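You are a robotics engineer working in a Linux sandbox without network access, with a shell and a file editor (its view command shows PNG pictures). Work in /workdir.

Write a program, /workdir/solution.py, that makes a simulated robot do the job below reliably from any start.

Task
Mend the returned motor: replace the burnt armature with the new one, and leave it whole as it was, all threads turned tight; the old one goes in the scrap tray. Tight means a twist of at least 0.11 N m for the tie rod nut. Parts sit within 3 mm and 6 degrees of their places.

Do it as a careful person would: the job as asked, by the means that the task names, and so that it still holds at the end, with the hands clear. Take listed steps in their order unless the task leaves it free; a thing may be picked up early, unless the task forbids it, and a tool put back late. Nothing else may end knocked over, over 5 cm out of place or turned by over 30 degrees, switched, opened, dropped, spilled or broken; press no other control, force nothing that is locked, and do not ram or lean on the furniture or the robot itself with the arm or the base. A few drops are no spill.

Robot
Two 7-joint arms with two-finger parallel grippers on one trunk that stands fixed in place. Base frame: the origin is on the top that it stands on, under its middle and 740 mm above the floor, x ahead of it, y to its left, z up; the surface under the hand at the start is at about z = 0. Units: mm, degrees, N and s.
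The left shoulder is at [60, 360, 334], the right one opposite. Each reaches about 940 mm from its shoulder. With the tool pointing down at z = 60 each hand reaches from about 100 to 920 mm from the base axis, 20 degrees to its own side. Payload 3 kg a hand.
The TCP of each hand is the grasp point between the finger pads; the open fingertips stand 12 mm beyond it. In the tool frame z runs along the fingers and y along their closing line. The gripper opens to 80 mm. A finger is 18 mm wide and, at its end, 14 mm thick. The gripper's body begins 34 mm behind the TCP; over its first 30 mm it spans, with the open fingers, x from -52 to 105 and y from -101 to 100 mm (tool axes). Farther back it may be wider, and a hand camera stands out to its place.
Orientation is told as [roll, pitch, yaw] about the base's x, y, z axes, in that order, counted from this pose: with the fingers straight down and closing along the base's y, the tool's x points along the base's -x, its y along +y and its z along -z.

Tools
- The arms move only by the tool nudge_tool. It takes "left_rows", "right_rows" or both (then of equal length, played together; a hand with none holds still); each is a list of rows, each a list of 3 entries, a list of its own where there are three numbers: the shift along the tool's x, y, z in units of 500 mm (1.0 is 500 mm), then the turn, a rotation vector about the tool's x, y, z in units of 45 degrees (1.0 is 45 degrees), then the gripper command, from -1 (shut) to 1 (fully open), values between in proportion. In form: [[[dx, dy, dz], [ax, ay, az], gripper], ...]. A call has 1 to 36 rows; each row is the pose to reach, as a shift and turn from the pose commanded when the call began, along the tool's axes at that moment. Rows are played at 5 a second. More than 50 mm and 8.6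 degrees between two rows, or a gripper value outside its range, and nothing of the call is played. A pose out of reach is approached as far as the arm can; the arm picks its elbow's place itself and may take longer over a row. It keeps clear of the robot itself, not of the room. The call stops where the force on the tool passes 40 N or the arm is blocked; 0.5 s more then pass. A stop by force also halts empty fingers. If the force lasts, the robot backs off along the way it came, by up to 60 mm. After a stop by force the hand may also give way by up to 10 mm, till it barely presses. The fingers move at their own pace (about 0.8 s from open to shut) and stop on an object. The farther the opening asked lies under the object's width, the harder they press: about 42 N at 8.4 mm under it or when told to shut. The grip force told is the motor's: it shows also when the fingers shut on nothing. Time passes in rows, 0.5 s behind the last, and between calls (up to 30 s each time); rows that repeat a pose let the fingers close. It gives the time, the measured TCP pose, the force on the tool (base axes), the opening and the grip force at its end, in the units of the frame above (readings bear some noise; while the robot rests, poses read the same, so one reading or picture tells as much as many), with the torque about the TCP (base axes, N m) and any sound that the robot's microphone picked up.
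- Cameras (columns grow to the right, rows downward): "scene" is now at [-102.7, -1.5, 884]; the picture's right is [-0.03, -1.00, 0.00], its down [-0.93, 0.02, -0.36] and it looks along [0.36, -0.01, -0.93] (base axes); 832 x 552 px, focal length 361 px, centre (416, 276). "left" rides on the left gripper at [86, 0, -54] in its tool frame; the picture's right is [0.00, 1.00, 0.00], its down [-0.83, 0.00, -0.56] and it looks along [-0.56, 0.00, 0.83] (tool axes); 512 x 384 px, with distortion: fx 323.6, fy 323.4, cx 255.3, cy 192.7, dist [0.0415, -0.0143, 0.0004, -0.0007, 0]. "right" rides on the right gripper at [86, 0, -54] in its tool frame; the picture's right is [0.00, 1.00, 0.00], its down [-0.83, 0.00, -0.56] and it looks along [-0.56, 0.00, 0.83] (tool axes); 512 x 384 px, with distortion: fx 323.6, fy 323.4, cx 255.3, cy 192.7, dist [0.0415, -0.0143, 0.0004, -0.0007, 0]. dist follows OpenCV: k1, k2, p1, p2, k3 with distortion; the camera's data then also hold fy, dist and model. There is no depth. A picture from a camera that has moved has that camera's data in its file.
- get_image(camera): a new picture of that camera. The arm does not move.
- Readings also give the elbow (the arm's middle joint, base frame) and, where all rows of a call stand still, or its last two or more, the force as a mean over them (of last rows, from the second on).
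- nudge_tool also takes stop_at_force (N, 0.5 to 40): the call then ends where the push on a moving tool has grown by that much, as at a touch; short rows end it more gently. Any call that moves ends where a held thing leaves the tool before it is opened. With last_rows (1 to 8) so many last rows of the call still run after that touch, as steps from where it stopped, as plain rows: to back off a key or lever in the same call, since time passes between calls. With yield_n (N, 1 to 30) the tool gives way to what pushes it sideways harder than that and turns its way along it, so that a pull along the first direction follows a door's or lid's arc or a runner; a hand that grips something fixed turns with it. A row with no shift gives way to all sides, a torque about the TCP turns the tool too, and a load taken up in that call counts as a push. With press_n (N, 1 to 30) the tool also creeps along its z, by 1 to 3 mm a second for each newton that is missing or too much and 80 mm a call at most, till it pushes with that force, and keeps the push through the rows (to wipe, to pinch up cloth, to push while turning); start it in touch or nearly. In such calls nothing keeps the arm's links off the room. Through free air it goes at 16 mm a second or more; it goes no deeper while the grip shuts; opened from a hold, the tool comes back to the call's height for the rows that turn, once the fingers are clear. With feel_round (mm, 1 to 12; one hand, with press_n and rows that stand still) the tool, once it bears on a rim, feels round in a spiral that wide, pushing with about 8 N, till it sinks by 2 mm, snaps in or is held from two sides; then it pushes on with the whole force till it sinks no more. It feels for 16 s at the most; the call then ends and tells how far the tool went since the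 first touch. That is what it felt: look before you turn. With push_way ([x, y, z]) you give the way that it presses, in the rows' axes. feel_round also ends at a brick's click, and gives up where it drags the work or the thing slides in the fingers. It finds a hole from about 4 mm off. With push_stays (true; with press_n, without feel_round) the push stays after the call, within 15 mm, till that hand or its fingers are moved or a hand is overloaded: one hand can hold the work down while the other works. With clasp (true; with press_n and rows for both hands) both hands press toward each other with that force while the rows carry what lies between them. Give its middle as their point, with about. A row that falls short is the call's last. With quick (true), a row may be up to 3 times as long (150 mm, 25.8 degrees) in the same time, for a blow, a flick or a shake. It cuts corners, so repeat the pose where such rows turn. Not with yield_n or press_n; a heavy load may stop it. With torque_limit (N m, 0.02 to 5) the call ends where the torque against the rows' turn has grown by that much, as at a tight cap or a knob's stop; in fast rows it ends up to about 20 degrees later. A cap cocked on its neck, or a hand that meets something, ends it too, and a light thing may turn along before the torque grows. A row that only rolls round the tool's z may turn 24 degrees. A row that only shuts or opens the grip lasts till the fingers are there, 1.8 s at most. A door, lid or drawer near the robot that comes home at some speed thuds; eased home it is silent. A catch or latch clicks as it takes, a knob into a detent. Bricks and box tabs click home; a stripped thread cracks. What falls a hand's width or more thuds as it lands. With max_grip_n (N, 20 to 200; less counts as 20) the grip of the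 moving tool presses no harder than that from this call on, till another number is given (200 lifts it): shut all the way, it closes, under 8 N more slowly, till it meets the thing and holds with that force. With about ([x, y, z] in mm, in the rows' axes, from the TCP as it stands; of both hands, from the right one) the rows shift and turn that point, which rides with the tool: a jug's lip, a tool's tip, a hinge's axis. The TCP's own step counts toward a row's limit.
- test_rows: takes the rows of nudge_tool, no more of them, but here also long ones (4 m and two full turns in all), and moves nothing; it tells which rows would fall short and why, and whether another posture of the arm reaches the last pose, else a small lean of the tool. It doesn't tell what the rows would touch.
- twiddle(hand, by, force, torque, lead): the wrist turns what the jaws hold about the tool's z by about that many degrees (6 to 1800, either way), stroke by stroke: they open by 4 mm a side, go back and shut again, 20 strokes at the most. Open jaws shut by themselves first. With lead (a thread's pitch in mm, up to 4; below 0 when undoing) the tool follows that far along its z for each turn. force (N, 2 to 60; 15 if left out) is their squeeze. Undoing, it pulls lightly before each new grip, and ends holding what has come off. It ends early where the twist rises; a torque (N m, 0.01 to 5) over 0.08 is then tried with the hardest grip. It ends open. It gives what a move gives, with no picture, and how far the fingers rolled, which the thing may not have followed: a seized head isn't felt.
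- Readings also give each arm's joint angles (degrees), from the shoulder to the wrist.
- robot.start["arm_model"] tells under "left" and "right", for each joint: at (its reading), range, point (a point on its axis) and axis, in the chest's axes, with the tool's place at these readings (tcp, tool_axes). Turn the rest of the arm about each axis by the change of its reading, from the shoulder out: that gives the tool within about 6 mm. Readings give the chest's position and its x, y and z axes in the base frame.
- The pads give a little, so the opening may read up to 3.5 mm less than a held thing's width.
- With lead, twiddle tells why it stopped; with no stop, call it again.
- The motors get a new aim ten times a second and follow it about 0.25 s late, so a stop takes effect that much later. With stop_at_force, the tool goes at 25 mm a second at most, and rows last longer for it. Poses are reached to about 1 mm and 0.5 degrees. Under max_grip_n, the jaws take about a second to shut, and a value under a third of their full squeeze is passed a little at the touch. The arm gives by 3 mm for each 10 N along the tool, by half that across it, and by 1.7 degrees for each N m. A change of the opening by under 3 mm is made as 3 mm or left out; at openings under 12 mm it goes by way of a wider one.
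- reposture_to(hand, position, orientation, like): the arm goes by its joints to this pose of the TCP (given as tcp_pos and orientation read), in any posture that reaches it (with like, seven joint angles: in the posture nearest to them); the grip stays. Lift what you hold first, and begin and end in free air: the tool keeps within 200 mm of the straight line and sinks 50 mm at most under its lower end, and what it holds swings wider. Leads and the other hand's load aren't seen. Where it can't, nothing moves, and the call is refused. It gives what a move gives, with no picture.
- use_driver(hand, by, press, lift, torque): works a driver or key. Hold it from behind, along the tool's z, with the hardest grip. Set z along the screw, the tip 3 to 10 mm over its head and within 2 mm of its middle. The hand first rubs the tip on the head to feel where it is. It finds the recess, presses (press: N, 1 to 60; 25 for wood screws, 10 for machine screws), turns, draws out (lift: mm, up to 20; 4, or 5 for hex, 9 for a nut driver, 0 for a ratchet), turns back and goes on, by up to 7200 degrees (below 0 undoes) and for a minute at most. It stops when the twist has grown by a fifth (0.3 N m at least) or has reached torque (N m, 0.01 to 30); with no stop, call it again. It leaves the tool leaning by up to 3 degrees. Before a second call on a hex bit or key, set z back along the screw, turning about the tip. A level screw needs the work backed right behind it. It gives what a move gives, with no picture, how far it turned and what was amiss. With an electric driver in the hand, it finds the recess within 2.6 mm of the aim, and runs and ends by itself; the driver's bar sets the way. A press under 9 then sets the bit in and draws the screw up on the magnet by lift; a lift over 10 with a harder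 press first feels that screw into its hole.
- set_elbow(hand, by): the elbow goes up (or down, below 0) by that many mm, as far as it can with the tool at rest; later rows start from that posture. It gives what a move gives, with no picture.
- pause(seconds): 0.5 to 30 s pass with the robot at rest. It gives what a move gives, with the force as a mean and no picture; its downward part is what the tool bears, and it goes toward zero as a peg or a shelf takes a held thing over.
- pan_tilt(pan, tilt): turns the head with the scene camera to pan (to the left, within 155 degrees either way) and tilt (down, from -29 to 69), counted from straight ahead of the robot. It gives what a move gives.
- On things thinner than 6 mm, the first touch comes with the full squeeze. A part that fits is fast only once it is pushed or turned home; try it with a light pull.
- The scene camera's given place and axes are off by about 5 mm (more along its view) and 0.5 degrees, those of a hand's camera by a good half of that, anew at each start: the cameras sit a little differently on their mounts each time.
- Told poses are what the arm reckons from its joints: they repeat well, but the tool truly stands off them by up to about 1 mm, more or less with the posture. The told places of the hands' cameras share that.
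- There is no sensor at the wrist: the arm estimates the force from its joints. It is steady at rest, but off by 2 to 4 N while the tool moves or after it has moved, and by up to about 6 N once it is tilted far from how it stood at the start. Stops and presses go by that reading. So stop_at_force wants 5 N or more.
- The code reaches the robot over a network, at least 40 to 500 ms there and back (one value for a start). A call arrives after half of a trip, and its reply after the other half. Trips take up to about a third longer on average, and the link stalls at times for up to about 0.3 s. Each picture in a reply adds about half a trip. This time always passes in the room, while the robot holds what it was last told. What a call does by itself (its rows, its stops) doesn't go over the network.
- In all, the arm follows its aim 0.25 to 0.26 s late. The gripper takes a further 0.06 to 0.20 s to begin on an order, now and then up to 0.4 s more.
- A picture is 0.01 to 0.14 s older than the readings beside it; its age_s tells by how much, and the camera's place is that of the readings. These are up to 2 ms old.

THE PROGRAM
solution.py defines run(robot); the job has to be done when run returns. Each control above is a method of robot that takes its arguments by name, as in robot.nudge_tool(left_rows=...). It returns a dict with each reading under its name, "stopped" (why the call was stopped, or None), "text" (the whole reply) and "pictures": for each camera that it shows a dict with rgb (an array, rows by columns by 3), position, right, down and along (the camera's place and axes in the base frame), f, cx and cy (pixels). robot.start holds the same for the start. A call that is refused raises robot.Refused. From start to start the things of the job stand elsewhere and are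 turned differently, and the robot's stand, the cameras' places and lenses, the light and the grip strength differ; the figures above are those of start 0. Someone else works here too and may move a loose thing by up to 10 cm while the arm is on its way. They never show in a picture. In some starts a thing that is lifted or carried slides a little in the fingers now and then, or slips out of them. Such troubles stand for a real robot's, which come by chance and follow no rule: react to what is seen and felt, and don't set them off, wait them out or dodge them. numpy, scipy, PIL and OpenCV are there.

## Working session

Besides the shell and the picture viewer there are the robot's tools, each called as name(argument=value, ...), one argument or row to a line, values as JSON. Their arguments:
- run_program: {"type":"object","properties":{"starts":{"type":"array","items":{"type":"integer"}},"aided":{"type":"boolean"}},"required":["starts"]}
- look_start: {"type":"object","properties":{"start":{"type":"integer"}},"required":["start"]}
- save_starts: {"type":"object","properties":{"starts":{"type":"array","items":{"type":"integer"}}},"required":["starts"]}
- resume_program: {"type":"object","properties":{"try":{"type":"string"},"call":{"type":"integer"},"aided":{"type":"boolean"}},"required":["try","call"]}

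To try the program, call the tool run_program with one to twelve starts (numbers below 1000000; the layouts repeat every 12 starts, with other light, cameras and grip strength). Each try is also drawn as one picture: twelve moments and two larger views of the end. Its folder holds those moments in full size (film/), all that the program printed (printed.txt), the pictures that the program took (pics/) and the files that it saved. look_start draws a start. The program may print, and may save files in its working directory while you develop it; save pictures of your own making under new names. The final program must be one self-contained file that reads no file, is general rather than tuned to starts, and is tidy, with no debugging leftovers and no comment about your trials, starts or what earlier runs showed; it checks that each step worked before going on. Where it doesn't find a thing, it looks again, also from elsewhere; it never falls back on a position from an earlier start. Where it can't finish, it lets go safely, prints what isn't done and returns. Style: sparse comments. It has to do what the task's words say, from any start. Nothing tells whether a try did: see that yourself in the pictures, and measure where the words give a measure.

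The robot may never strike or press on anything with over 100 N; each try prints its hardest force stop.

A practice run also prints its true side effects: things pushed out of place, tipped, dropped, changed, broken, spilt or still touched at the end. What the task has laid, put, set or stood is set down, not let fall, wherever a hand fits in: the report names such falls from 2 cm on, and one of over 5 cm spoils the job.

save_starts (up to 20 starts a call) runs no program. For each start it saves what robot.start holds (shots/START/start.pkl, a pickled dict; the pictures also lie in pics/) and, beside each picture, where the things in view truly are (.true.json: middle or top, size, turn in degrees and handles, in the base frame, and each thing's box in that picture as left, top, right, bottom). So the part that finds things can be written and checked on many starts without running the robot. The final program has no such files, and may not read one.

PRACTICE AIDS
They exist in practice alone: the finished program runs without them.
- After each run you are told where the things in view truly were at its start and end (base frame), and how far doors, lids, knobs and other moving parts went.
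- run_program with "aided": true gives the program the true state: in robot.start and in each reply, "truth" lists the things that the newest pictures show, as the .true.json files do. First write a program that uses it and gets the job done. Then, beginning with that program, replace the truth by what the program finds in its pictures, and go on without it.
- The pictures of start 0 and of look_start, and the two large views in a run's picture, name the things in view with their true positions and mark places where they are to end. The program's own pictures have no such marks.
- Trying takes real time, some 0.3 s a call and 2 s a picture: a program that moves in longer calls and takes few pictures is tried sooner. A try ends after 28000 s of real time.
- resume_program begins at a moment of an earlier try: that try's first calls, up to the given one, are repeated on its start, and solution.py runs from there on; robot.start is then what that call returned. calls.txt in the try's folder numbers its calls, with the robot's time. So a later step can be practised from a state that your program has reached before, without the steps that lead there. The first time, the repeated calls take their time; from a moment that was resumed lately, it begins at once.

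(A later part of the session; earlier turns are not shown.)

View /workdir/dev/t.png

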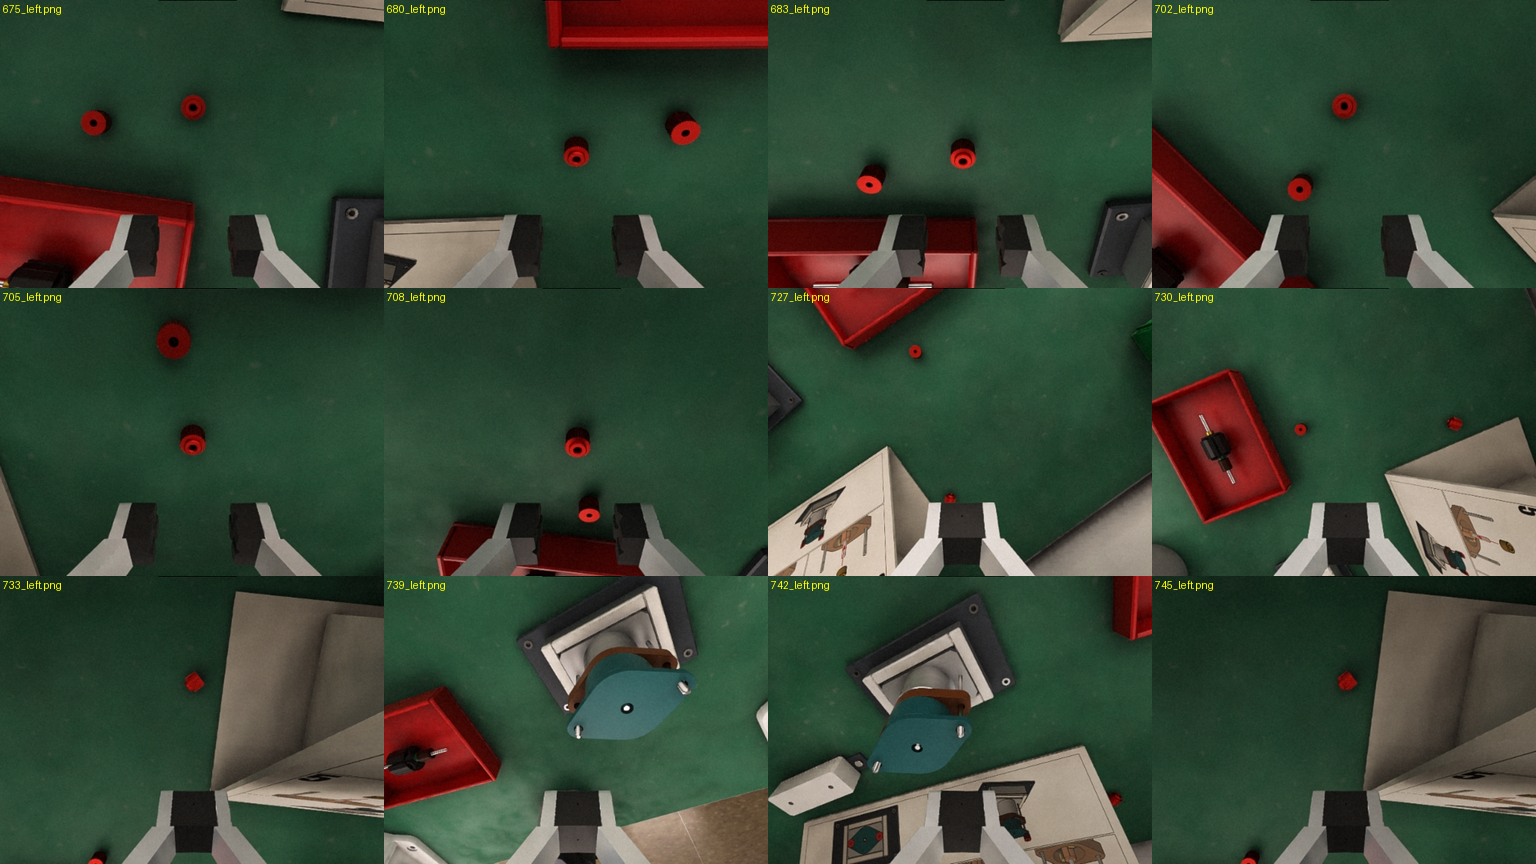

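```bash
cd /workdir && wc -l src/*.py && cat src/1_shapes.py
```

```text
  282 src/1_shapes.py
  283 src/2_arm.py
  277 src/3_bench.py
  856 src/4_job.py
 1698 total
"""Replaces the armature of the returned motor.

The left hand strips and rebuilds the motor. The right hand holds the old armature while its
bearing is pulled, lays it in the tray, and holds the new one upright for the left hand to take.
Units are mm, degrees and N, in the base frame.
"""
from collections import namedtuple
from functools import partial
from itertools import chain, product

import cv2
import numpy as np
from scipy.spatial.transform import Rotation

UP = np.array([0.0, 0.0, 1.0])
DOWN_AXES = np.diag([-1.0, 1.0, -1.0])
ROD = 31.0  # from the motor's axis to a tie rod
CORE_RADIUS = 15.0


def turn(yaw):
    return Rotation.from_euler('z', yaw, degrees=True).as_matrix()


def frame(yaw, pitch=0.0, roll=0.0):
    """Tool axes: fingers down, then pitched about their closing line, rolled and turned."""
    return Rotation.from_euler('ZXY', [yaw, roll, pitch], degrees=True).as_matrix() @ DOWN_AXES


def along(yaw):
    return turn(yaw)[:, 0]


def direction(vector):
    return np.degrees(np.arctan2(vector[1], vector[0]))


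def yaw_of(axes):
    return direction(np.cross(axes[:, 1], UP))


def wrap(angle, period=360.0):
    return (angle + period / 2) % period - period / 2


def level(point, z):
    return np.array([point[0], point[1], z], float)


def apart(a, b):
    return np.hypot(a[0] - b[0], a[1] - b[1])


def ramp(value, zero, one):
    return np.clip((value - zero) / (one - zero), 0, 1)


# Shapes: convex pieces under the colour they show, with the long side along x and the foot at z = 0.

def post(radius, low, high, x=0.0):
    a = np.linspace(0, 2 * np.pi, 48, endpoint=False)
    return np.vstack([np.c_[x + radius * np.cos(a), radius * np.sin(a), 0 * a + z] for z in (low, high)])


def flange(radius, low, high):
    return np.vstack([post(radius, low, high), post(6, low, high, -ROD), post(6, low, high, ROD)])


def roller(radius, start, end, height=CORE_RADIUS):
    return post(radius, start, end)[:, ::-1] + height * UP


def on_edge(piece):
    """A flange as it stands on one of its straight sides, with its axis along x."""
    return (piece @ turn(31).T)[:, [2, 0, 1]] + 22 * UP


def block(length, width, high):
    return np.array([[x * length / 2, y * width / 2, z] for x in (-1, 1) for y in (-1, 1) for z in (0, high)])


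def footprint(length, width):
    return np.array([[x * length / 2, y * width / 2, 1] for x in np.linspace(-1, 1, 7) for y in (-1, 0, 1)])


# Marks are small round features, such as holes, that give the place more exactly than an outline.
# least is the score that the thing must reach in a close view.
Shape = namedtuple('Shape', 'period layers marks least', defaults=[(), 0.3])
Fit = namedtuple('Fit', 'score place yaw')


def coloured(period, colour, pieces, marks=()):
    return Shape(period, [(colour, pieces)], marks, 0.48)


def holes(radius, z, *offsets):
    return [('dark', post(radius, z, z, x)) for x in offsets]


NUT = coloured(0, 'red', [post(7.2, 3.5, 14)], holes(1.9, 14, 0))
UPTURNED_NUT = coloured(0, 'red', [post(7.2, 1.5, 12), post(5, 12, 14)], holes(1.9, 14, 0))
LYING_NUT = coloured(360, 'red', [roller(7.2, -7, 5, 7.2), roller(5, 5, 7, 7.2)])
SPACER = coloured(0, 'brass', [post(6, 1, 8)], holes(2.6, 8, 0))
LYING_SPACER = coloured(180, 'brass', [roller(6, -4, 4, 6)])
BEARING = coloured(0, 'grey', [post(9.5, 0, 7)], holes(2.5, 7, 0))
LYING_BEARING = coloured(180, 'grey', [roller(9.5, -3.5, 3.5, 9.5)])
RING = coloured(180, 'brown', [flange(22, 0, 12)], holes(2.8, 12, -ROD, ROD))
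LYING_RING = coloured(360, 'brown', [on_edge(flange(22, -6, 6)) @ turn(90)])
SHIELD = coloured(180, 'teal', [flange(22.5, 23, 27), post(22, 0, 27)], holes(2.8, 27, -ROD, ROD))
UPTURNED_SHIELD = coloured(180, 'teal', [flange(22.5, 0, 4), post(22, 0, 27)])
LYING_SHIELD = coloured(360, 'teal', [roller(22, -11.5, 11.5, 22), on_edge(flange(22.5, -15.5, -11.5))])
BODY = [roller(12, -17, 17.5), roller(15, -12.5, 12.5)]
ARMATURE = Shape(360, [('solid', BODY + [roller(2.5, -45, 55.7), roller(6.3, 17, 35.5)]),
                       ('copper', [roller(6.3, 19.5, 35.5)])], (), 0.45)
BURNT = Shape(360, [('grey', BODY + [roller(2.5, -45, 0)]), ('steel', [roller(2.5, -45, -22)])], (), 0.45)
SCRAP = Shape(360, [('dark', BODY + [roller(6.3, 17, 35.5)])], (), 0.5)
MOTOR = Shape(180, [('red', [post(7, 115, 129, -ROD), post(7, 115, 129, ROD)]),
                    ('teal', [flange(22.5, 111, 115), post(22, 88, 115)])], holes(1.9, 129, -ROD, ROD))
RODS = Shape(180, [('solid', [post(2, 110, 122, x) for x in (-ROD, ROD)])],
             [('solid', post(2, 110, 122, x)) for x in (-ROD, ROD)])
ROD_TIP = Shape(0, [('steel', [post(2, 116, 122)])], [('steel', post(2, 116, 122))])
STAND = coloured(180, 'grey', [block(104, 40, 35), block(148, 22, 4)])
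TRAY = coloured(180, 'red', [block(170, 120, 30)])
BIN = Shape(180, [('solid', [block(160, 140, 70)])])
LEAFLET = Shape(360, [('solid', [np.array([[x, y, z] for y in (-210, 210) for x, z in ((0, 0), (42, 60), (90, 0))])])])
LEAFLET_FACE = np.array([[x, y, 1.42 * x] for x in range(0, 200, 24) for y in range(-228, 229, 24)])
ROBOT = [np.vstack([post(radius, z, z + 40, x) for z in range(0, 300, 80) for x in xs]) + [0, y, 0]
         for radius, xs, y in ((80, [0], 0), (88, [-20, 60], -360), (88, [-20, 60], 360))]

SEEN = 0.3
CLEAR_ROWS = 272  # lower down in a hand camera's picture are the fingers


class View:
    """A picture, split into colours by their hue relative to the green mat."""

    def __init__(self, picture, shift=0.0, rows=None):
        self.picture = picture
        self.origin = np.array(picture['position'], float) + shift
        self.axes = np.array([picture[key] for key in ('right', 'down', 'along')], float)
        light = np.log(cv2.GaussianBlur(np.asarray(picture['rgb'], np.float32), (0, 0), 0.7) + 4)
        hue = light[..., ::2] - light[..., 1:2]
        mat = np.array([-0.62, -0.31], np.float32)
        for spread in ((0.3, 0.2), (0.2, 0.08)):
            alike = (np.abs(hue - mat) < spread).all(-1)
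            if alike.sum() > 2000:
                mat = np.median(hue[alike], axis=0)
        r, b = np.moveaxis(hue - mat, -1, 0)
        seen = np.zeros_like(r)
        seen[1:rows or -1, 1:-1] = 1
        solid = ramp(np.maximum(abs(r) / 0.3, abs(b) / 0.13), 0.8, 1.6)
        bright = np.exp(light.max(-1))
        colours = dict(solid=solid, dark=1 - bright / np.median(bright),
                       red=ramp(r, 0.8, 1.7) * ramp(b, -0.3, -0.1),
                       teal=ramp(b, 0.08, 0.24) * ramp(r, 0.42, 0.25),
                       copper=ramp(r, 0.45, 0.85) * ramp(b, 0.02, -0.1),
                       brown=ramp(r, 0.35, 0.8) * ramp(b, 0.13, 0.02),
                       brass=ramp(r, 0.2, 0.5) * ramp(b, -0.25, -0.6),
                       steel=ramp(r, 0.2, 0.5) * ramp(r, 1.0, 0.8) * ramp(b, -0.1, 0.1),
                       grey=solid * ramp(r, 1.0, 0.8) * ramp(b, -0.15, 0.0))
        self.colours = {name: seen * share for name, share in colours.items()}

    def project(self, points):
        x, y, depth = np.moveaxis((points - self.origin) @ self.axes.T, -1, 0)
        x, y = x / np.maximum(depth, 1), y / np.maximum(depth, 1)
        k1, k2, p1, p2, _ = self.picture.get('dist', [0] * 5)
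        r2 = np.minimum(x * x + y * y, 2)
        scale = 1 + k1 * r2 + k2 * r2 * r2
        u = x * scale + 2 * p1 * x * y + p2 * (r2 + 2 * x * x)
        v = y * scale + 2 * p2 * x * y + p1 * (r2 + 2 * y * y)
        f = self.picture['f']
        return (np.float32(f * u + self.picture['cx']), np.float32(self.picture.get('fy', f) * v + self.picture['cy']))

    def blot(self, corners):
        """Takes a convex body out of the picture."""
        corners = corners[(corners - self.origin) @ self.axes[2] > 30]
        if len(corners):
            outline = cv2.convexHull(np.int32(np.round(np.c_[self.project(corners)])))
            for share in self.colours.values():
                cv2.fillConvexPoly(share, outline, 0)

    def sample(self, colour, points):
        return cv2.remap(self.colours[colour], *self.project(points), cv2.INTER_LINEAR)

    def cast(self, points, z):
        """Where the points appear to lie on the level z."""
        rays = points - self.origin
        return self.origin + rays * (z - self.origin[2]) / rays[:, 2:]

    def match(self, shape, place, yaws, reach, cell, blur, possible=None):
        """Slides the shape's outlines over a plan of the picture; a perfect fit scores 1."""
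        corners = np.vstack([piece for _, pieces in shape.layers for piece in pieces])
        z = place[2] + corners[:, 2].mean()
        outlines = [[[(self.cast(piece @ turn(yaw).T + place, z) - place)[:, :2] / cell for piece in pieces]
                     for _, pieces in shape.layers] for yaw in yaws]
        half = int(max(abs(piece).max() for o in outlines for pieces in o for piece in pieces) + 4 * blur / cell) + 2
        slide = int(reach / cell) + 1
        steps = np.arange(-half - slide, half + slide + 1) * cell
        plane = np.stack([*np.meshgrid(steps + place[0], steps + place[1]), np.full((len(steps),) * 2, z)], -1)
        plans = [self.sample(colour, plane) for colour, _ in shape.layers]
        scores = np.ones((len(yaws), 2 * slide + 1, 2 * slide + 1), np.float32)
        for score, outline in zip(scores, outlines):
            for plan, pieces in zip(plans, outline):
                mask = np.zeros((2 * half + 1,) * 2, np.uint8)
                for piece in pieces:
                    cv2.fillConvexPoly(mask, cv2.convexHull(np.int32(np.round((piece + half) * 16))), 1, shift=4)
                mask = np.float32(mask)
                kernel = -cv2.Laplacian(cv2.GaussianBlur(mask, (0, 0), blur / cell), -1)
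                fit = cv2.matchTemplate(plan, kernel / (kernel * mask).sum(), cv2.TM_CCORR)
                score *= np.maximum(fit, 1e-3) ** (1 / len(plans))
        if possible:
            scores *= possible(plane[half:-half, half:-half])
        k, v, u = np.unravel_index(scores.argmax(), scores.shape)
        shift = np.array([summit(scores[k, v]) - slide, summit(scores[k, :, u]) - slide, 0]) * cell
        yaw = np.interp(summit(scores.max((1, 2))), np.arange(len(yaws)), yaws)
        return Fit(float(scores[k, v, u]), place + shift, yaw)

    def pixel(self, place):
        return np.linalg.norm(place - self.origin) / self.picture['f']

    def search(self, shape, place, reach, possible=None):
        """Looks for the shape, turned any way, within reach of a place."""
        cell = max(1.0, self.pixel(place))
        fit = self.match(shape, place, np.arange(0, shape.period or 1, 8.0), reach, cell, 2 * cell, possible)
        return self.refine(shape, fit.place, fit.yaw, 6 * cell)

    def refine(self, shape, place, yaw, reach=6.0):
        pixel = self.pixel(place + shape.layers[0][1][0][:, 2].max() * UP)
        yaws = yaw + (np.arange(-8, 9, 2.0) if shape.period else np.zeros(1))
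        return self.match(shape, np.array(place, float), yaws, reach, pixel, 3 * pixel)

    def mark(self, fit, colour, piece):
        spot = turn(fit.yaw) @ piece.mean(0)
        pixel = self.pixel(fit.place + spot)
        shape = Shape(0, [(colour, [piece - level(piece.mean(0), 0)])])
        return self.match(shape, fit.place + level(spot, 0), [0.0], 3.0, pixel / 3, 1.5 * pixel)

    def pinpoint(self, shape, fit):
        """Corrects the fit of an outline by the shape's marks."""
        marks = [self.mark(fit, *mark) for mark in shape.marks]
        if not marks or min(mark.score for mark in marks) < 0.12:
            return fit
        line = marks[-1].place - marks[0].place
        return Fit(fit.score, np.mean([mark.place for mark in marks], 0),
                   fit.yaw + (line.any() and wrap(direction(line) - fit.yaw, 180)))

    def discord(self, shape, guess):
        """How far the shape's hole lies from where its outline puts it."""
        outline = self.refine(shape, guess.place, guess.yaw)
        hole = self.mark(outline, *shape.marks[0])
        return apart(hole.place, outline.place) if hole.score > 0.2 else np.inf

    def trace(self, shape, place):
        """Fits a small shape, turned any way, closely enough to tell its ends apart."""
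        pixel = self.pixel(place)
        return self.match(shape, place, np.arange(0, shape.period, 6.0), 4, pixel / 2, 1.5 * pixel)

    def locate(self, shape, guess, reach):
        fit = self.refine(shape, guess.place, guess.yaw, reach)
        if shape.period and fit.score < 0.6:
            turned = self.search(shape, guess.place, reach)
            if turned.score > fit.score:
                fit = turned._replace(yaw=guess.yaw + wrap(turned.yaw - guess.yaw, shape.period))
        return self.pinpoint(shape, self.refine(shape, fit.place, fit.yaw))


def mean_fit(fits, shape):
    first, second = fits[0], fits[-1]
    yaw = first.yaw + wrap(second.yaw - first.yaw, shape.period or 360) / 2
    return Fit(min(first.score, second.score), (first.place + second.place) / 2, yaw)


def height_of(shape):
    return max(piece[:, 2].max() for _, pieces in shape.layers for piece in pieces)


def summit(values):
    i = int(np.argmax(values))
    if not 0 < i < len(values) - 1:
        return i
    before, top, after = values[i - 1:i + 2]
    return i + 0.5 * (after - before) / max(2 * top - before - after, 1e-9)
```

```bash
cd /workdir && cat src/2_arm.py
```

```text
class Mishap(Exception):
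    """A step went wrong; another go at it may succeed."""


class Refusal(Mishap):
    """The robot would not play a call."""


class Shortfall(Mishap):
    """A hand did not get to its aim."""


class Cramped(Mishap):
    """A hand has no room for a grasp."""


class Unseen(Mishap):
    """A thing was not found."""


# A hand camera's place on its tool, and the way through the middle of the clear part of its picture.
CAMERA, SIGHT = np.array([86.0, 0.0, -54.0]), np.array([-0.42, 0.0, 0.91])


def hand_points(opening):
    """Points on the fingers, body and camera of a hand, in the tool frame."""
    fingers = [[x, side * (opening / 2 + share * width), z]
               for z, width in ((12, 14), (0, 14), (-12, 24), (-24, 38)) for x in (-9, 9)
               for side in (-1, 1) for share in (0, 0.5, 1)]
    body = [[x, y, z] for x in np.linspace(-50, 50, 6) for y in np.linspace(-101, 101, 11) for z in (-35, -100)
            if z == -35 or abs(x) == 50 or abs(y) == 101]
    camera = [[x, y, z] for x in (78, 105) for y in (-25, 0, 25) for z in (-40, -80)]
    return np.vstack([fingers, body, camera, post(60, -240, -160)[::6]])


class Arm:
    """Moves one hand to poses in the base frame, keeping track of the pose last commanded."""

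    def __init__(self, rig, name, side):
        self.rig, self.name, self.side = rig, name, side
        self.base = np.array([60.0, 360.0 * side, 0.0])
        self.rest, self.gate = np.array([10.0, 920.0 * side, 400.0]), np.array([400.0, 460.0 * side, 380.0])
        self.hub = np.array([270.0, -60.0, 330.0]) if side > 0 else self.gate
        self.grip = 1.0
        self.load, self.grasp, self.foot, self.skew, self.hang, self.held_gap = None, None, None, 0.0, 0.0, 0.0
        self.camera_shift = np.zeros(3)
        self.resync()

    def reading(self, key):
        return np.array(self.rig.readings[f'{self.name}_{key}'], float)

    @property
    def place(self):
        return self.reading('tcp_pos')

    @property
    def axes(self):
        return Rotation.from_euler('xyz', self.reading('orientation'), degrees=True).as_matrix() @ DOWN_AXES

    @property
    def yaw(self):
        return yaw_of(self.axes)

    @property
    def gap(self):
        return float(self.reading('finger_gap'))

    @property
    def wrist(self):
        """The last joint's angle off the middle of its range."""
        return self.side * (self.reading('joint angles')[6] + 45)

    def twist(self, place, yaw):
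        """About what the wrist reads at this place and yaw, for a hand that points down."""
        out = np.asarray(place) - self.base
        return wrap(yaw - np.degrees(np.arctan2(out[..., 1], out[..., 0])) + 45 * self.side)

    def ease(self, places, yaw, axes):
        """How far a pose keeps from the limits of the arm's comfortable range."""
        wrist = places - 210 * axes[:, 2] - self.base
        reach = np.hypot(wrist[..., 0], wrist[..., 1])
        stretch = np.hypot(reach, wrist[..., 2] - 334)
        return np.minimum.reduce([reach - 290, 785 - stretch, 135 - abs(self.twist(places, yaw))])

    def can_follow(self, poses):
        reply = self.rig.call('test_rows', **self.rows(poses[::-(len(poses) // 36 + 1)][::-1]))
        return f'{self.name} hand would fall short' not in reply

    def resync(self, mm=0.4, degrees=0.2):
        self.aim, self.aim_axes = self.place, self.axes
        self.doubt = np.diag([mm ** 2] * 3 + [np.radians(degrees) ** 2] * 3)

    def track(self, place, axes, free):
        """Filters the commanded pose, which is never told, from the readings after free moves."""
        carry = np.eye(6)
        carry[:3, 3:] = np.cross(place - self.aim, np.eye(3))
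        self.doubt = carry @ self.doubt @ carry.T + np.diag([1e-3] * 3 + [1e-8] * 3)
        far = np.linalg.norm(place - self.aim) > 8 or np.trace(axes.T @ self.aim_axes) < 2.99
        self.aim, self.aim_axes = place, axes
        if free and far:
            miss = np.r_[self.place - place, Rotation.from_matrix(self.axes @ axes.T).as_rotvec()]
            if np.linalg.norm(miss[:3]) > 5 or np.linalg.norm(miss[3:]) > 0.04:
                self.resync()
                raise Shortfall(f'the {self.name} hand fell short of its aim')
            gain = self.doubt @ np.linalg.inv(self.doubt + np.diag([0.3] * 3 + [np.radians(0.3) ** 2] * 3))
            change = gain @ miss
            self.doubt -= gain @ self.doubt
            self.aim, self.aim_axes = place + change[:3], Rotation.from_rotvec(change[3:]).as_matrix() @ axes

    def path(self, place, axes, step, start=None, arc=False, turning=(0, 1)):
        """Poses along a line, or an arc round the arm's base; the hand turns the way that its wrist allows."""
        origin, origin_axes = start or (self.aim, self.aim_axes)
        first, last = (Rotation.from_matrix(a @ DOWN_AXES).as_euler('ZXY', degrees=True) for a in (origin_axes, axes))
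        change = wrap(last - first)
        swing = wrap(direction(place - self.base) - direction(origin - self.base))
        if abs(change[0]) > 10:
            twist = self.wrist + wrap(self.twist(origin, first[0]) - self.wrist)
            change[0] = self.twist(place, last[0]) - twist + swing
        swing *= arc
        way = turn(-swing) @ (place - self.base) + self.base - origin
        length = np.hypot(np.linalg.norm(way), np.radians(swing) * max(apart(p, self.base) for p in (origin, place)))
        count = int(max(length / step, abs(change).sum() / 8 / np.ptp(turning))) + 1
        limit = [max(430, origin[0], place[0]), np.inf, np.inf]
        return [(np.minimum(self.base + turn(share * swing) @ (origin + share * way - self.base), limit),
                 frame(*(first + ramp(share, *turning) * change)[[0, 2, 1]]))
                for share in np.arange(1, count + 1) / count]

    def rows(self, poses):
        back, rows, spin = self.aim_axes.T, [], np.zeros(3)
        for place, axes in poses:
            last, spin = spin, Rotation.from_matrix(back @ axes).as_rotvec(degrees=True)
            if np.linalg.norm(spin - last) > 180:
                spin *= 1 - 360 / np.linalg.norm(spin)
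            rows.append([(back @ (place - self.aim) / 500).tolist(), (spin / 45).tolist(), self.grip])
        return {f'{self.name}_rows': rows}

    def heed(self, stopped, asked_for=False):
        if stopped and (not asked_for or 'left the tool' in stopped):
            raise (Shortfall if 'arm near' in stopped else Mishap)(f'the {self.name} hand was stopped: {stopped}')
        return stopped

    def play(self, poses, free=True, **options):
        """Tells whether a touch that was asked for ended the move."""
        for i in range(0, len(poses), 36):
            batch = poses[i:i + 36]
            reply = self.rig.call('nudge_tool', **self.rows(batch), **options)
            if self.heed(reply['stopped'], bool(options)):
                return True
            if 'out of reach' in reply['text']:
                self.resync()
            self.track(*batch[-1], free)
        return False

    def move(self, place, axes=None, step=35.0, free=True):
        self.play(self.path(np.array(place, float), self.aim_axes if axes is None else axes, step), free)

    def rise(self, z, step=20.0):
        """A wrist that has flipped over stops the hand on the way up; then the arm goes on by its joints."""
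        try:
            if z > self.aim[2]:
                self.move(level(self.aim, z), step=step)
        except Shortfall:
            if abs(self.reading('joint angles')[4]) < 120:
                raise
            self.go_by_joints(level(self.aim, max(z, 300)))

    def roll(self, angle, pitch=0.0, step=22.0, **options):
        """Turns the hand clockwise about its own axis, advancing as on a thread of this pitch."""
        angles = np.linspace(0, angle, int(abs(angle) / step) + 2)[1:]
        return self.play([(self.aim + self.aim_axes[:, 2] * pitch * a / 360, self.aim_axes @ turn(a)) for a in angles],
                         False, **options)

    def swing(self, angle):
        """Turns the arm as a whole about its base."""
        self.play([(self.base + turn(a) @ (self.aim - self.base), turn(a) @ self.aim_axes)
                   for a in np.linspace(0, angle, 25)[1:]])

    def is_resting(self):
        return apart(self.aim, self.rest) < 50

    def wandered(self):
        """The arm picks its elbow's place itself, and drifts into twisted postures."""
        return abs(self.reading('joint angles')[[2, 4]]).max() > 40

    def reposture(self, place, yaw=None):
        """Out of a twisted posture the wrist swings wide, so the arm first turns away from the wall."""
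        if self.wandered() and apart(self.aim, self.gate) < 50:
            self.swing(55 * self.side)
            self.go_by_joints(self.aim)
        self.go_by_joints(place, yaw)

    def go_by_joints(self, place, yaw=None):
        """Goes to a pose in free air, ending with the elbow above the line to the hand."""
        yaw = -self.twist(place, 0) if yaw is None else yaw
        like = [-self.side * direction(place - self.base), 0, 0, 120, 0, 60, self.side * self.twist(place, yaw) - 45]
        shares = [1.0]
        for _ in range(8):
            angles, share = self.reading('joint angles'), shares.pop()
            try:
                reply = self.rig.call('reposture_to', hand=self.name, position=place.tolist(),
                                      orientation=[0, 0, float(wrap(yaw))], like=(angles + share * (like - angles)).tolist())
            except Refusal:
                shares += [share, share / 2]
                continue
            self.resync()
            self.heed(reply['stopped'])
            if not shares:
                return
        if apart(self.aim, place) > 10:
            raise Mishap(f'the {self.name} arm finds no way to its station')

    def feel(self, place, force=7.0, step=2.0):
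        """Creeps toward a place and tells whether something stopped the hand."""
        return self.play(self.path(np.array(place, float), self.aim_axes, step), False, stop_at_force=force)

    def settle(self, place, axes, point):
        """Brings a point of the tool to a place, coming down anew until the joints' stiction is made up for."""
        aim = place - axes @ point
        for _ in range(5):
            self.play(self.path(aim + 6 * UP, axes, 10) + self.path(aim, axes, 2, (aim + 6 * UP, axes)), False)
            miss = level(place - self.place - self.axes @ point, 0)
            if np.linalg.norm(miss) < 0.25:
                break
            aim = aim + 0.8 * miss

    def jaws(self, opening):
        self.grip = float(np.clip(opening / 40 - 1, -1, 1))
        for _ in range(2):
            if not self.rig.call('nudge_tool', **self.rows([(self.aim, self.aim_axes)]))['stopped']:
                return
        raise Mishap(f'the {self.name} fingers met something')

    def close_on(self, width, under=3.5, over=2.5):
        self.jaws(0)
        if not width - under < self.gap < width + over:
            raise Mishap(f'the {self.name} hand closed to {self.gap:.0f} mm on a thing of {width:.0f} mm')

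    def hold(self, name, fit, grasp=None):
        """Notes where the foot of the gripped thing lies in the tool frame; the jaws have centred it."""
        self.load, self.grasp, self.skew = name, grasp, self.yaw - fit.yaw
        self.held_gap = min(self.gap, grasp.width) if grasp else self.gap
        self.foot = self.axes.T @ (fit.place - self.place) * [1, 0, 1]
        self.hang = self.place[2] - fit.place[2]

    def release(self, opening):
        self.load, self.hang = None, 0.0
        self.jaws(opening)

    def twiddle(self, **arguments):
        reply = self.rig.call('twiddle', hand=self.name, **arguments)
        self.grip = -1.0 if self.reading('finger_force') > 5 else min(self.gap / 40 - 1, 1.0)
        return reply['stopped'] or '', abs(reply.get('fingers rolled', 0))

    def look(self):
        picture = self.rig.call('get_image', camera=self.name)['pictures'][self.name]
        return View(picture, self.axes @ self.camera_shift, CLEAR_ROWS)


class Rig:
    def __init__(self, robot):
        self.robot, self.readings = robot, dict(robot.start)
        self.left, self.right = Arm(self, 'left', 1), Arm(self, 'right', -1)
        self.missing = {}  # what has gone astray, and where it was last

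    def call(self, control, **arguments):
        before = [self.left.place, self.right.place]
        try:
            reply = getattr(self.robot, control)(**arguments)
        except self.robot.Refused as refusal:
            raise Refusal(f'{control} was refused: {refusal}') from None
        self.readings.update(reply)
        if reply.get('stopped') or control == 'twiddle':
            self.left.resync()
            self.right.resync()
        for arm, place in zip((self.left, self.right), before):
            if arm.load and arm.gap < 0.6 * arm.held_gap:
                name, arm.load, arm.hang = arm.load, None, 0.0
                self.missing[name] = level(arm.place if reply.get('stopped') else place, 0)
                arm.resync()
                raise Mishap(f'the {name} slipped out of the {arm.name} hand')
        return reply
```

```bash
cd /workdir && cat src/3_bench.py
```

```text
def box_distance(*beyond):
    """Signed distance to a box, from how far a point lies beyond each pair of its faces."""
    return np.sqrt(sum(np.maximum(b, 0) ** 2 for b in beyond)) + np.minimum(np.maximum.reduce(beyond), 0)


class Grasp(namedtuple('Grasp', 'site width opening yaw pitch roll cost', defaults=[0.0] * 4)):
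    """A way to hold a thing; the TCP's site and the hand's yaw are counted in the thing's own frame."""

    def pose(self, place, yaw):
        return place + turn(yaw) @ self.site, frame(yaw + self.yaw, self.pitch, self.roll)


def armature_grasps():
    """Ways to pick a lying armature out of a tight place.

    The skew ones straighten it as the jaws shut; the last ones pinch the ends of its core, above the shaft.
    """
    grasps = []
    sites = ((0, 30, 20, 0.6, 0), (31, 12.5, 20, 0.7, 4), (-36, 5, 30, 0.95, 8), (47, 5, 30, 0.75, 11))
    for site, width, most_skew, widening, cost in sites:
        for skew in range(-most_skew, most_skew + 1, 10):
            opening = width + 14 + widening * abs(skew)
            for yaw in (skew, skew + 180):
                for pitch, roll in ((0, 0), (0, -12), (0, 12), (-15, 0), (15, 0)):
                    height = 17.5 + abs(roll) / 75 * (opening / 2 + 14) + abs(pitch) / 10
                    grasps.append(Grasp(np.array([site, 0, height]), width, opening, yaw, pitch, roll,
                                        cost + abs(skew) / 8 + abs(roll) / 3 + abs(pitch) / 6))
    return grasps + [Grasp((35 + abs(pitch) / 14) * UP, 30, 50, yaw, pitch, 0, 12 + abs(pitch) / 6)
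                     for yaw in (90, 270) for pitch in (0, -18, 18, 35)]


def round_grasps(name, posture):
    """Ways to take a part off the bench; all but those that cost nothing serve only to move it into the open."""
    part = PARTS[name]
    if (name, posture) == ('ring', 'lying'):
        part = part._replace(width=part.height, hang=46)
    sides = [(yaw, part.width, 0) for yaw in range(0, 360, 12)]
    if part.shape.period and posture != 'upturned':
        sides = [(skew + half, part.width, abs(skew) / 5 + half / 180) for skew in range(-30, 31, 10) for half in (0, 180)]
        sides += [(yaw, 2 * ROD + 12, 9) for yaw in (90, 270) if posture != 'lying']
    grasps = []
    for (yaw, width, cost), pitch, shift in product(sides, (0, -12, 12, -20, 20, -27, 27, 35), (0, -5, 5)):
        cost += abs(pitch) / 3 + abs(shift)
        grasps.append(Grasp((part.hang + abs(pitch) / 12) * UP + shift * along(yaw), width,
                            min(width + (12 if cost else 16), 80), yaw, pitch, 0, cost and cost + 15))
    return grasps


def righting_grasps(name, posture):
    """Ways to take a fallen part, and the way to put it down so that it tips over; a nut onto its collar."""
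    width = PARTS[name].width
    if name == 'ring':
        return [Grasp(46 * UP, 12, 28, yaw) for yaw in (0, 180)], Grasp(40 * UP, 12, 40, roll=35)
    if name == 'shield' and posture == 'lying':
        return [Grasp(np.array([1.0, 0, 27]), width, 58)], Grasp(25 * UP, width, 76, pitch=50)
    if name == 'shield':
        return [Grasp(20 * UP, width, 58, yaw) for yaw in (90, 270)], None

    def slanted(yaw, pitch, lift):
        return Grasp((7 + lift) * UP - frame(yaw, pitch) @ [-4.5, 0, 8], width, width + 16, yaw, pitch)

    yaws = range(0, 360, 30) if posture == 'upturned' else [180] if name in NUTS else [0, 180]
    return [slanted(yaw, 45, 0) for yaw in yaws], slanted(0, -25, 2)


class Bench:
    """Where the things stand, and how much room they leave."""

    # Each thing's bulk, as boxes of length, width and height.
    BULK = {'motor': [(146, 98, 6), (98, 70, 36), (46, 46, 116), (60, 34, 116), (77, 16, 130)],
            'stand': [(104, 40, 36), (148, 22, 7)],
            'tray': [(172, 122, 30)], 'left bin': [(170, 160, 70)], 'right bin': [(170, 160, 70)],
            'armature': [(112, 8, 19), (72, 14, 22), (36, 30, 30)], 'old armature': [(112, 20, 25), (80, 74, 44)],
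            'shield': [(74, 45, 27)], 'ring': [(74, 44, 12)], 'bearing': [(19, 19, 7)], 'spacer': [(12, 12, 8)],
            'first nut': [(15, 15, 14)], 'second nut': [(15, 15, 14)]}
    UNKNOWN = [(40, 40, 40)]

    def __init__(self, things=()):
        self.things = dict(things)
        self.failed = []  # poses at which a grasp has gone wrong

    def room(self, points, without=()):
        """The least distance from the points (last axis but one) to anything on the bench."""
        x, y, z = np.moveaxis(np.float32(points), -1, 0)
        shoulders = np.hypot(np.hypot(np.maximum(abs(x - 60) - 70, 0), abs(y) - 360), z - 334) - 62
        gaps = np.minimum.reduce([np.hypot(x, y) - 55, np.hypot(x - 60, abs(y) - 360) - 85, shoulders, 600 - x])
        for name, fit in self.things.items():
            if name in without:
                continue
            c, s, _ = map(float, along(fit.yaw))
            dx, dy = x - float(fit.place[0]), y - float(fit.place[1])
            u, v = c * dx + s * dy, abs(c * dy - s * dx)
            if name == 'leaflet':
                gaps = np.minimum(gaps, box_distance(np.maximum(0.57 * z - 0.82 * u, z - 270), -u, v - 215) - 5)
            else:
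                for length, width, height in self.BULK.get(name, self.UNKNOWN):
                    gaps = np.minimum(gaps, box_distance(abs(u) - length / 2, v - width / 2, z - height))
        return gaps.min(-1)

    def vacant(self, places):
        """Whether a loose thing may lie at these places."""
        inside = (places[..., 0] > -110) & (abs(places[..., 1]) < 640)
        return inside & (self.room(places[..., None, :] * [1, 1, 0] + 8 * UP, set(self.things) - {'leaflet'}) > 0)

    def blot(self, view, names, lowest):
        """Takes out of a view what these things have above a height, so that they are not mistaken for another."""
        for piece in ROBOT:
            view.blot(piece)
        for name in names:
            boxes = [block(*np.add(box, [6, 6, 2])) for box in self.BULK.get(name, []) if box[2] > lowest]
            for piece in [LEAFLET_FACE] if name == 'leaflet' else boxes:
                view.blot(piece @ turn(self.things[name].yaw).T + self.things[name].place)
        return view

    def hand_room(self, places, axes, opening, without=()):
        return self.room(np.asarray(places)[..., None, :] + hand_points(opening) @ axes.T, without)

    def merit(self, arm, grasp, places, yaw, without=()):
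        """Rates a grasp of a thing that lies at these places; below 0 it is too tight or too awkward."""
        tool, axes = grasp.pose(places, yaw)
        ease = arm.ease(tool, yaw + grasp.yaw, axes)
        room = self.hand_room(tool, axes, grasp.opening, without)
        failures = sum((np.linalg.norm(tool - place, axis=-1) < 10)
                       * (10 * (np.trace(axes.T @ other) > 2.95) + 8 * ramp(abs(axes[:, 1] @ other[:, 1]), 0.4, 0.9))
                       for place, other in self.failed)
        comfort = np.minimum(ease / 3, 3 + np.minimum(ease, 30) / 15)
        return np.minimum(room, 20) + 3 * np.minimum(room - 3, 0) + comfort - 5 - grasp.cost - failures

    def above(self, place, axes, opening, without):
        """Where a hand begins to feel its way down to a place: the higher, the less room it has."""
        return next(place + z * UP for z in (45, 70, 95) if z == 95 or self.hand_room(place + z * UP, axes, opening, without) > 6)

    def reaches(self, arm, place, axes):
        poses = arm.ease(place, yaw_of(axes), axes) > -28 and self.route(arm, place + 45 * UP, axes)
        return bool(poses) and arm.can_follow(poses + [(place, axes)])

    def best_grasp(self, arm, grasps, name):
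        fit = self.things[name]
        grasps = [grasp for grasp in grasps if self.hand_room(*grasp.pose(*fit[1:]), grasp.opening, [name]) > -2]
        grasps.sort(key=lambda grasp: -self.merit(arm, grasp, fit.place, fit.yaw, [name]))
        for _ in range(2 if grasps else 0):
            for grasp in grasps[:6] + grasps[6::len(grasps) // 14 + 1]:
                if self.reaches(arm, *grasp.pose(fit.place, fit.yaw)):
                    return grasp
            self.straighten(arm)
        raise Cramped(f'the {arm.name} hand has no room at the {name}')

    def free_spots(self, name, uses, keep_clear=None):
        """Places and turns for a thing, the best first, at which each (arm, grasp) of uses can handle it."""
        grid = np.array([[x, y, 0] for x in range(100, 500, 12) for y in range(-330, 470, 12)], float)
        grid = grid[self.room(grid[:, None] + UP, [name]) > 12]
        length, width, height = np.max(self.BULK[name], 0)
        outline = footprint(length, width)
        spin = self.room(grid[:, None] + post(115, 190, 190)[:48:2]) - 5
        spin = np.minimum(spin, (np.hypot(grid[:, 0] - 60, grid[:, 1] + 360) - 230) / 3)
        way = np.linspace(grid, self.things['motor'].place, 12, axis=1) + UP
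        near = np.hypot(*(way[:, -1] - grid)[:, :2].T) / 80
        if name != 'armature':
            near = 2 * near + 6 * (self.room(way, set(self.things) - {'tray'}) < 20)
        if name not in ARMATURES:
            taker = uses[-1][0]
            near -= 2 * np.minimum(taker.ease(grid + 15 * UP, -taker.twist(grid, 0), DOWN_AXES) + 4, 0)
        if keep_clear is not None:
            low = keep_clear[keep_clear[:, 2] < height + 10]
            spin = np.minimum(spin, np.linalg.norm((grid[:, None] - low)[..., :2], axis=-1).min(1) - length / 2 - 10)
        yaws, scores = range(0, 360, 30), []
        for yaw in yaws:
            around = self.room(grid[:, None] + outline @ turn(yaw).T, [name]) - 15
            merits = [self.merit(arm, grasp, grid, yaw, [name]) for arm, grasp in uses]
            scores.append(np.minimum.reduce(merits + [around, np.minimum(spin, 16)]) - near)
        return [Fit(scores[k][i], grid[i], yaws[k])
                for k, i in zip(*np.unravel_index(np.argsort(-np.array(scores), None)[:2000], np.shape(scores)))]

    def spin_height(self, place, least):
        """The lowest height at which a hand can turn all the way round over a place, if there is one."""
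        for z in least + np.arange(0, 150, 15):
            if min(self.hand_room(level(place, z), frame(yaw), 60) for yaw in range(0, 360, 30)) > 15:
                return z
        return None

    def look_at(self, arm, place, distance, avoid=None):
        """A picture of a place, from as steeply above as the arm allows and if need be from another side."""
        poses = []
        for yaw, pitch, further in product(range(0, 360, 20), (25, 10, -5), (0, 70)):
            axes = frame(yaw, pitch)
            tool = place - axes @ (CAMERA + (distance + further) * SIGHT)
            merit = min(arm.ease(tool, yaw, axes), 50) + 2 * min(self.hand_room(tool, axes, arm.gap), 30)
            if avoid is None or abs(wrap(yaw - avoid)) > 70:
                poses.append((merit + pitch - further / 5 - abs(wrap(yaw - arm.yaw)) / 20, tool, axes))
        self.enter(arm)
        for _, tool, axes in sorted(poses, key=lambda pose: -pose[0])[:32:4]:
            if self.cross(arm, tool, axes):
                break
        return arm.look()

    def load_points(self, arm):
        """Points on the underside of what a hand holds, in the tool frame."""
        if not (arm.load in ARMATURES and arm.grasp):
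            return post(38 if arm.load else 0, arm.hang, arm.hang)[:48:4]
        site, axes = arm.grasp.pose(np.zeros(3), 0)
        return (np.vstack([footprint(length, width) for length, width, _ in self.BULK[arm.load]]) - site) @ axes

    def route(self, arm, place, axes):
        """A way up, across and down, as low as is clear for the hand and what hangs from it; None if none is."""
        points = np.vstack([hand_points(arm.gap), self.load_points(arm)])
        routes = []
        floor, step = (55 + arm.hang, 20) if arm.load else (150, 35)
        lowest = np.clip(floor, *sorted([place[2], arm.aim[2]]))
        for z in np.arange(lowest, max(lowest, 400) + 1, 25):
            start, end = level(arm.aim, max(z, arm.aim[2])), level(place, max(z, place[2]))
            for turning in ((0, 1), (0.5, 1), (0, 0.5), (0.35, 0.65)):
                poses = arm.path(end, axes, step, (start, arm.aim_axes), True, turning)
                room = np.minimum(self.room(np.array([p + points @ a.T for p, a in poses])), 25)
                if start[2] > arm.aim[2] + 1:
                    poses = arm.path(start, arm.aim_axes, 25) + poses
                if z > place[2] + 1:
                    poses += arm.path(place, axes, 25, poses[-1])
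                if room.min() > -5:
                    routes.append((room.min() + room.mean() - z / 50, poses))
        routes.sort(key=lambda route: -route[0])
        return next((poses for _, poses in routes[:10] if arm.can_follow(poses)), None)

    def cross(self, arm, place, axes):
        poses = self.route(arm, place, axes)
        try:
            return bool(poses) and not arm.play(poses)
        except Shortfall:
            return False

    def edge_out(self, arm):
        """Takes a hand sideways out from under the other arm's shoulder, where it cannot rise."""
        if arm.aim[2] > 250 or apart(arm.aim, arm.base * [1, -1, 1]) > 250:
            return
        points = np.vstack([hand_points(arm.gap), self.load_points(arm)]) @ arm.aim_axes.T
        for distance, yaw in [(0, 0), *product((25, 50, 80), range(-90, 91, 30))]:
            place = arm.aim + distance * along(yaw)
            way = np.vstack([np.linspace(arm.aim, place, 5), np.linspace(place, level(place, 300), 10)])
            clear = not distance or self.room(way[:, None] + points).min() > min(self.room(arm.aim + points), 5) - 1
            if clear and arm.can_follow([(point, arm.aim_axes) for point in way]):
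                if distance:
                    arm.move(place, step=15)
                return

    def enter(self, arm):
        """Readies an arm for work on the bench."""
        self.edge_out(arm)
        if arm.is_resting():
            arm.reposture(arm.gate)
            if arm.hub is not arm.gate:
                arm.reposture(arm.hub)
        elif arm.wandered() and not arm.load:
            self.straighten(arm)

    def straighten(self, arm):
        self.edge_out(arm)
        if not self.cross(arm, arm.hub, frame(-arm.twist(arm.hub, 0))):
            arm.rise(330)
        arm.reposture(arm.hub)

    def try_travel(self, arm, place, axes):
        if apart(arm.aim, place) > 70:
            self.enter(arm)
        if self.cross(arm, place, axes):
            return True
        self.straighten(arm)
        return self.cross(arm, place, axes)

    def travel(self, arm, place, axes):
        if not self.try_travel(arm, place, axes):
            raise Mishap(f'the {arm.name} hand finds no way to its aim')

    def retire(self, arm):
        if not arm.is_resting():
            self.travel(arm, arm.gate, frame(-arm.twist(arm.gate, 0)))
            arm.reposture(arm.rest)
```

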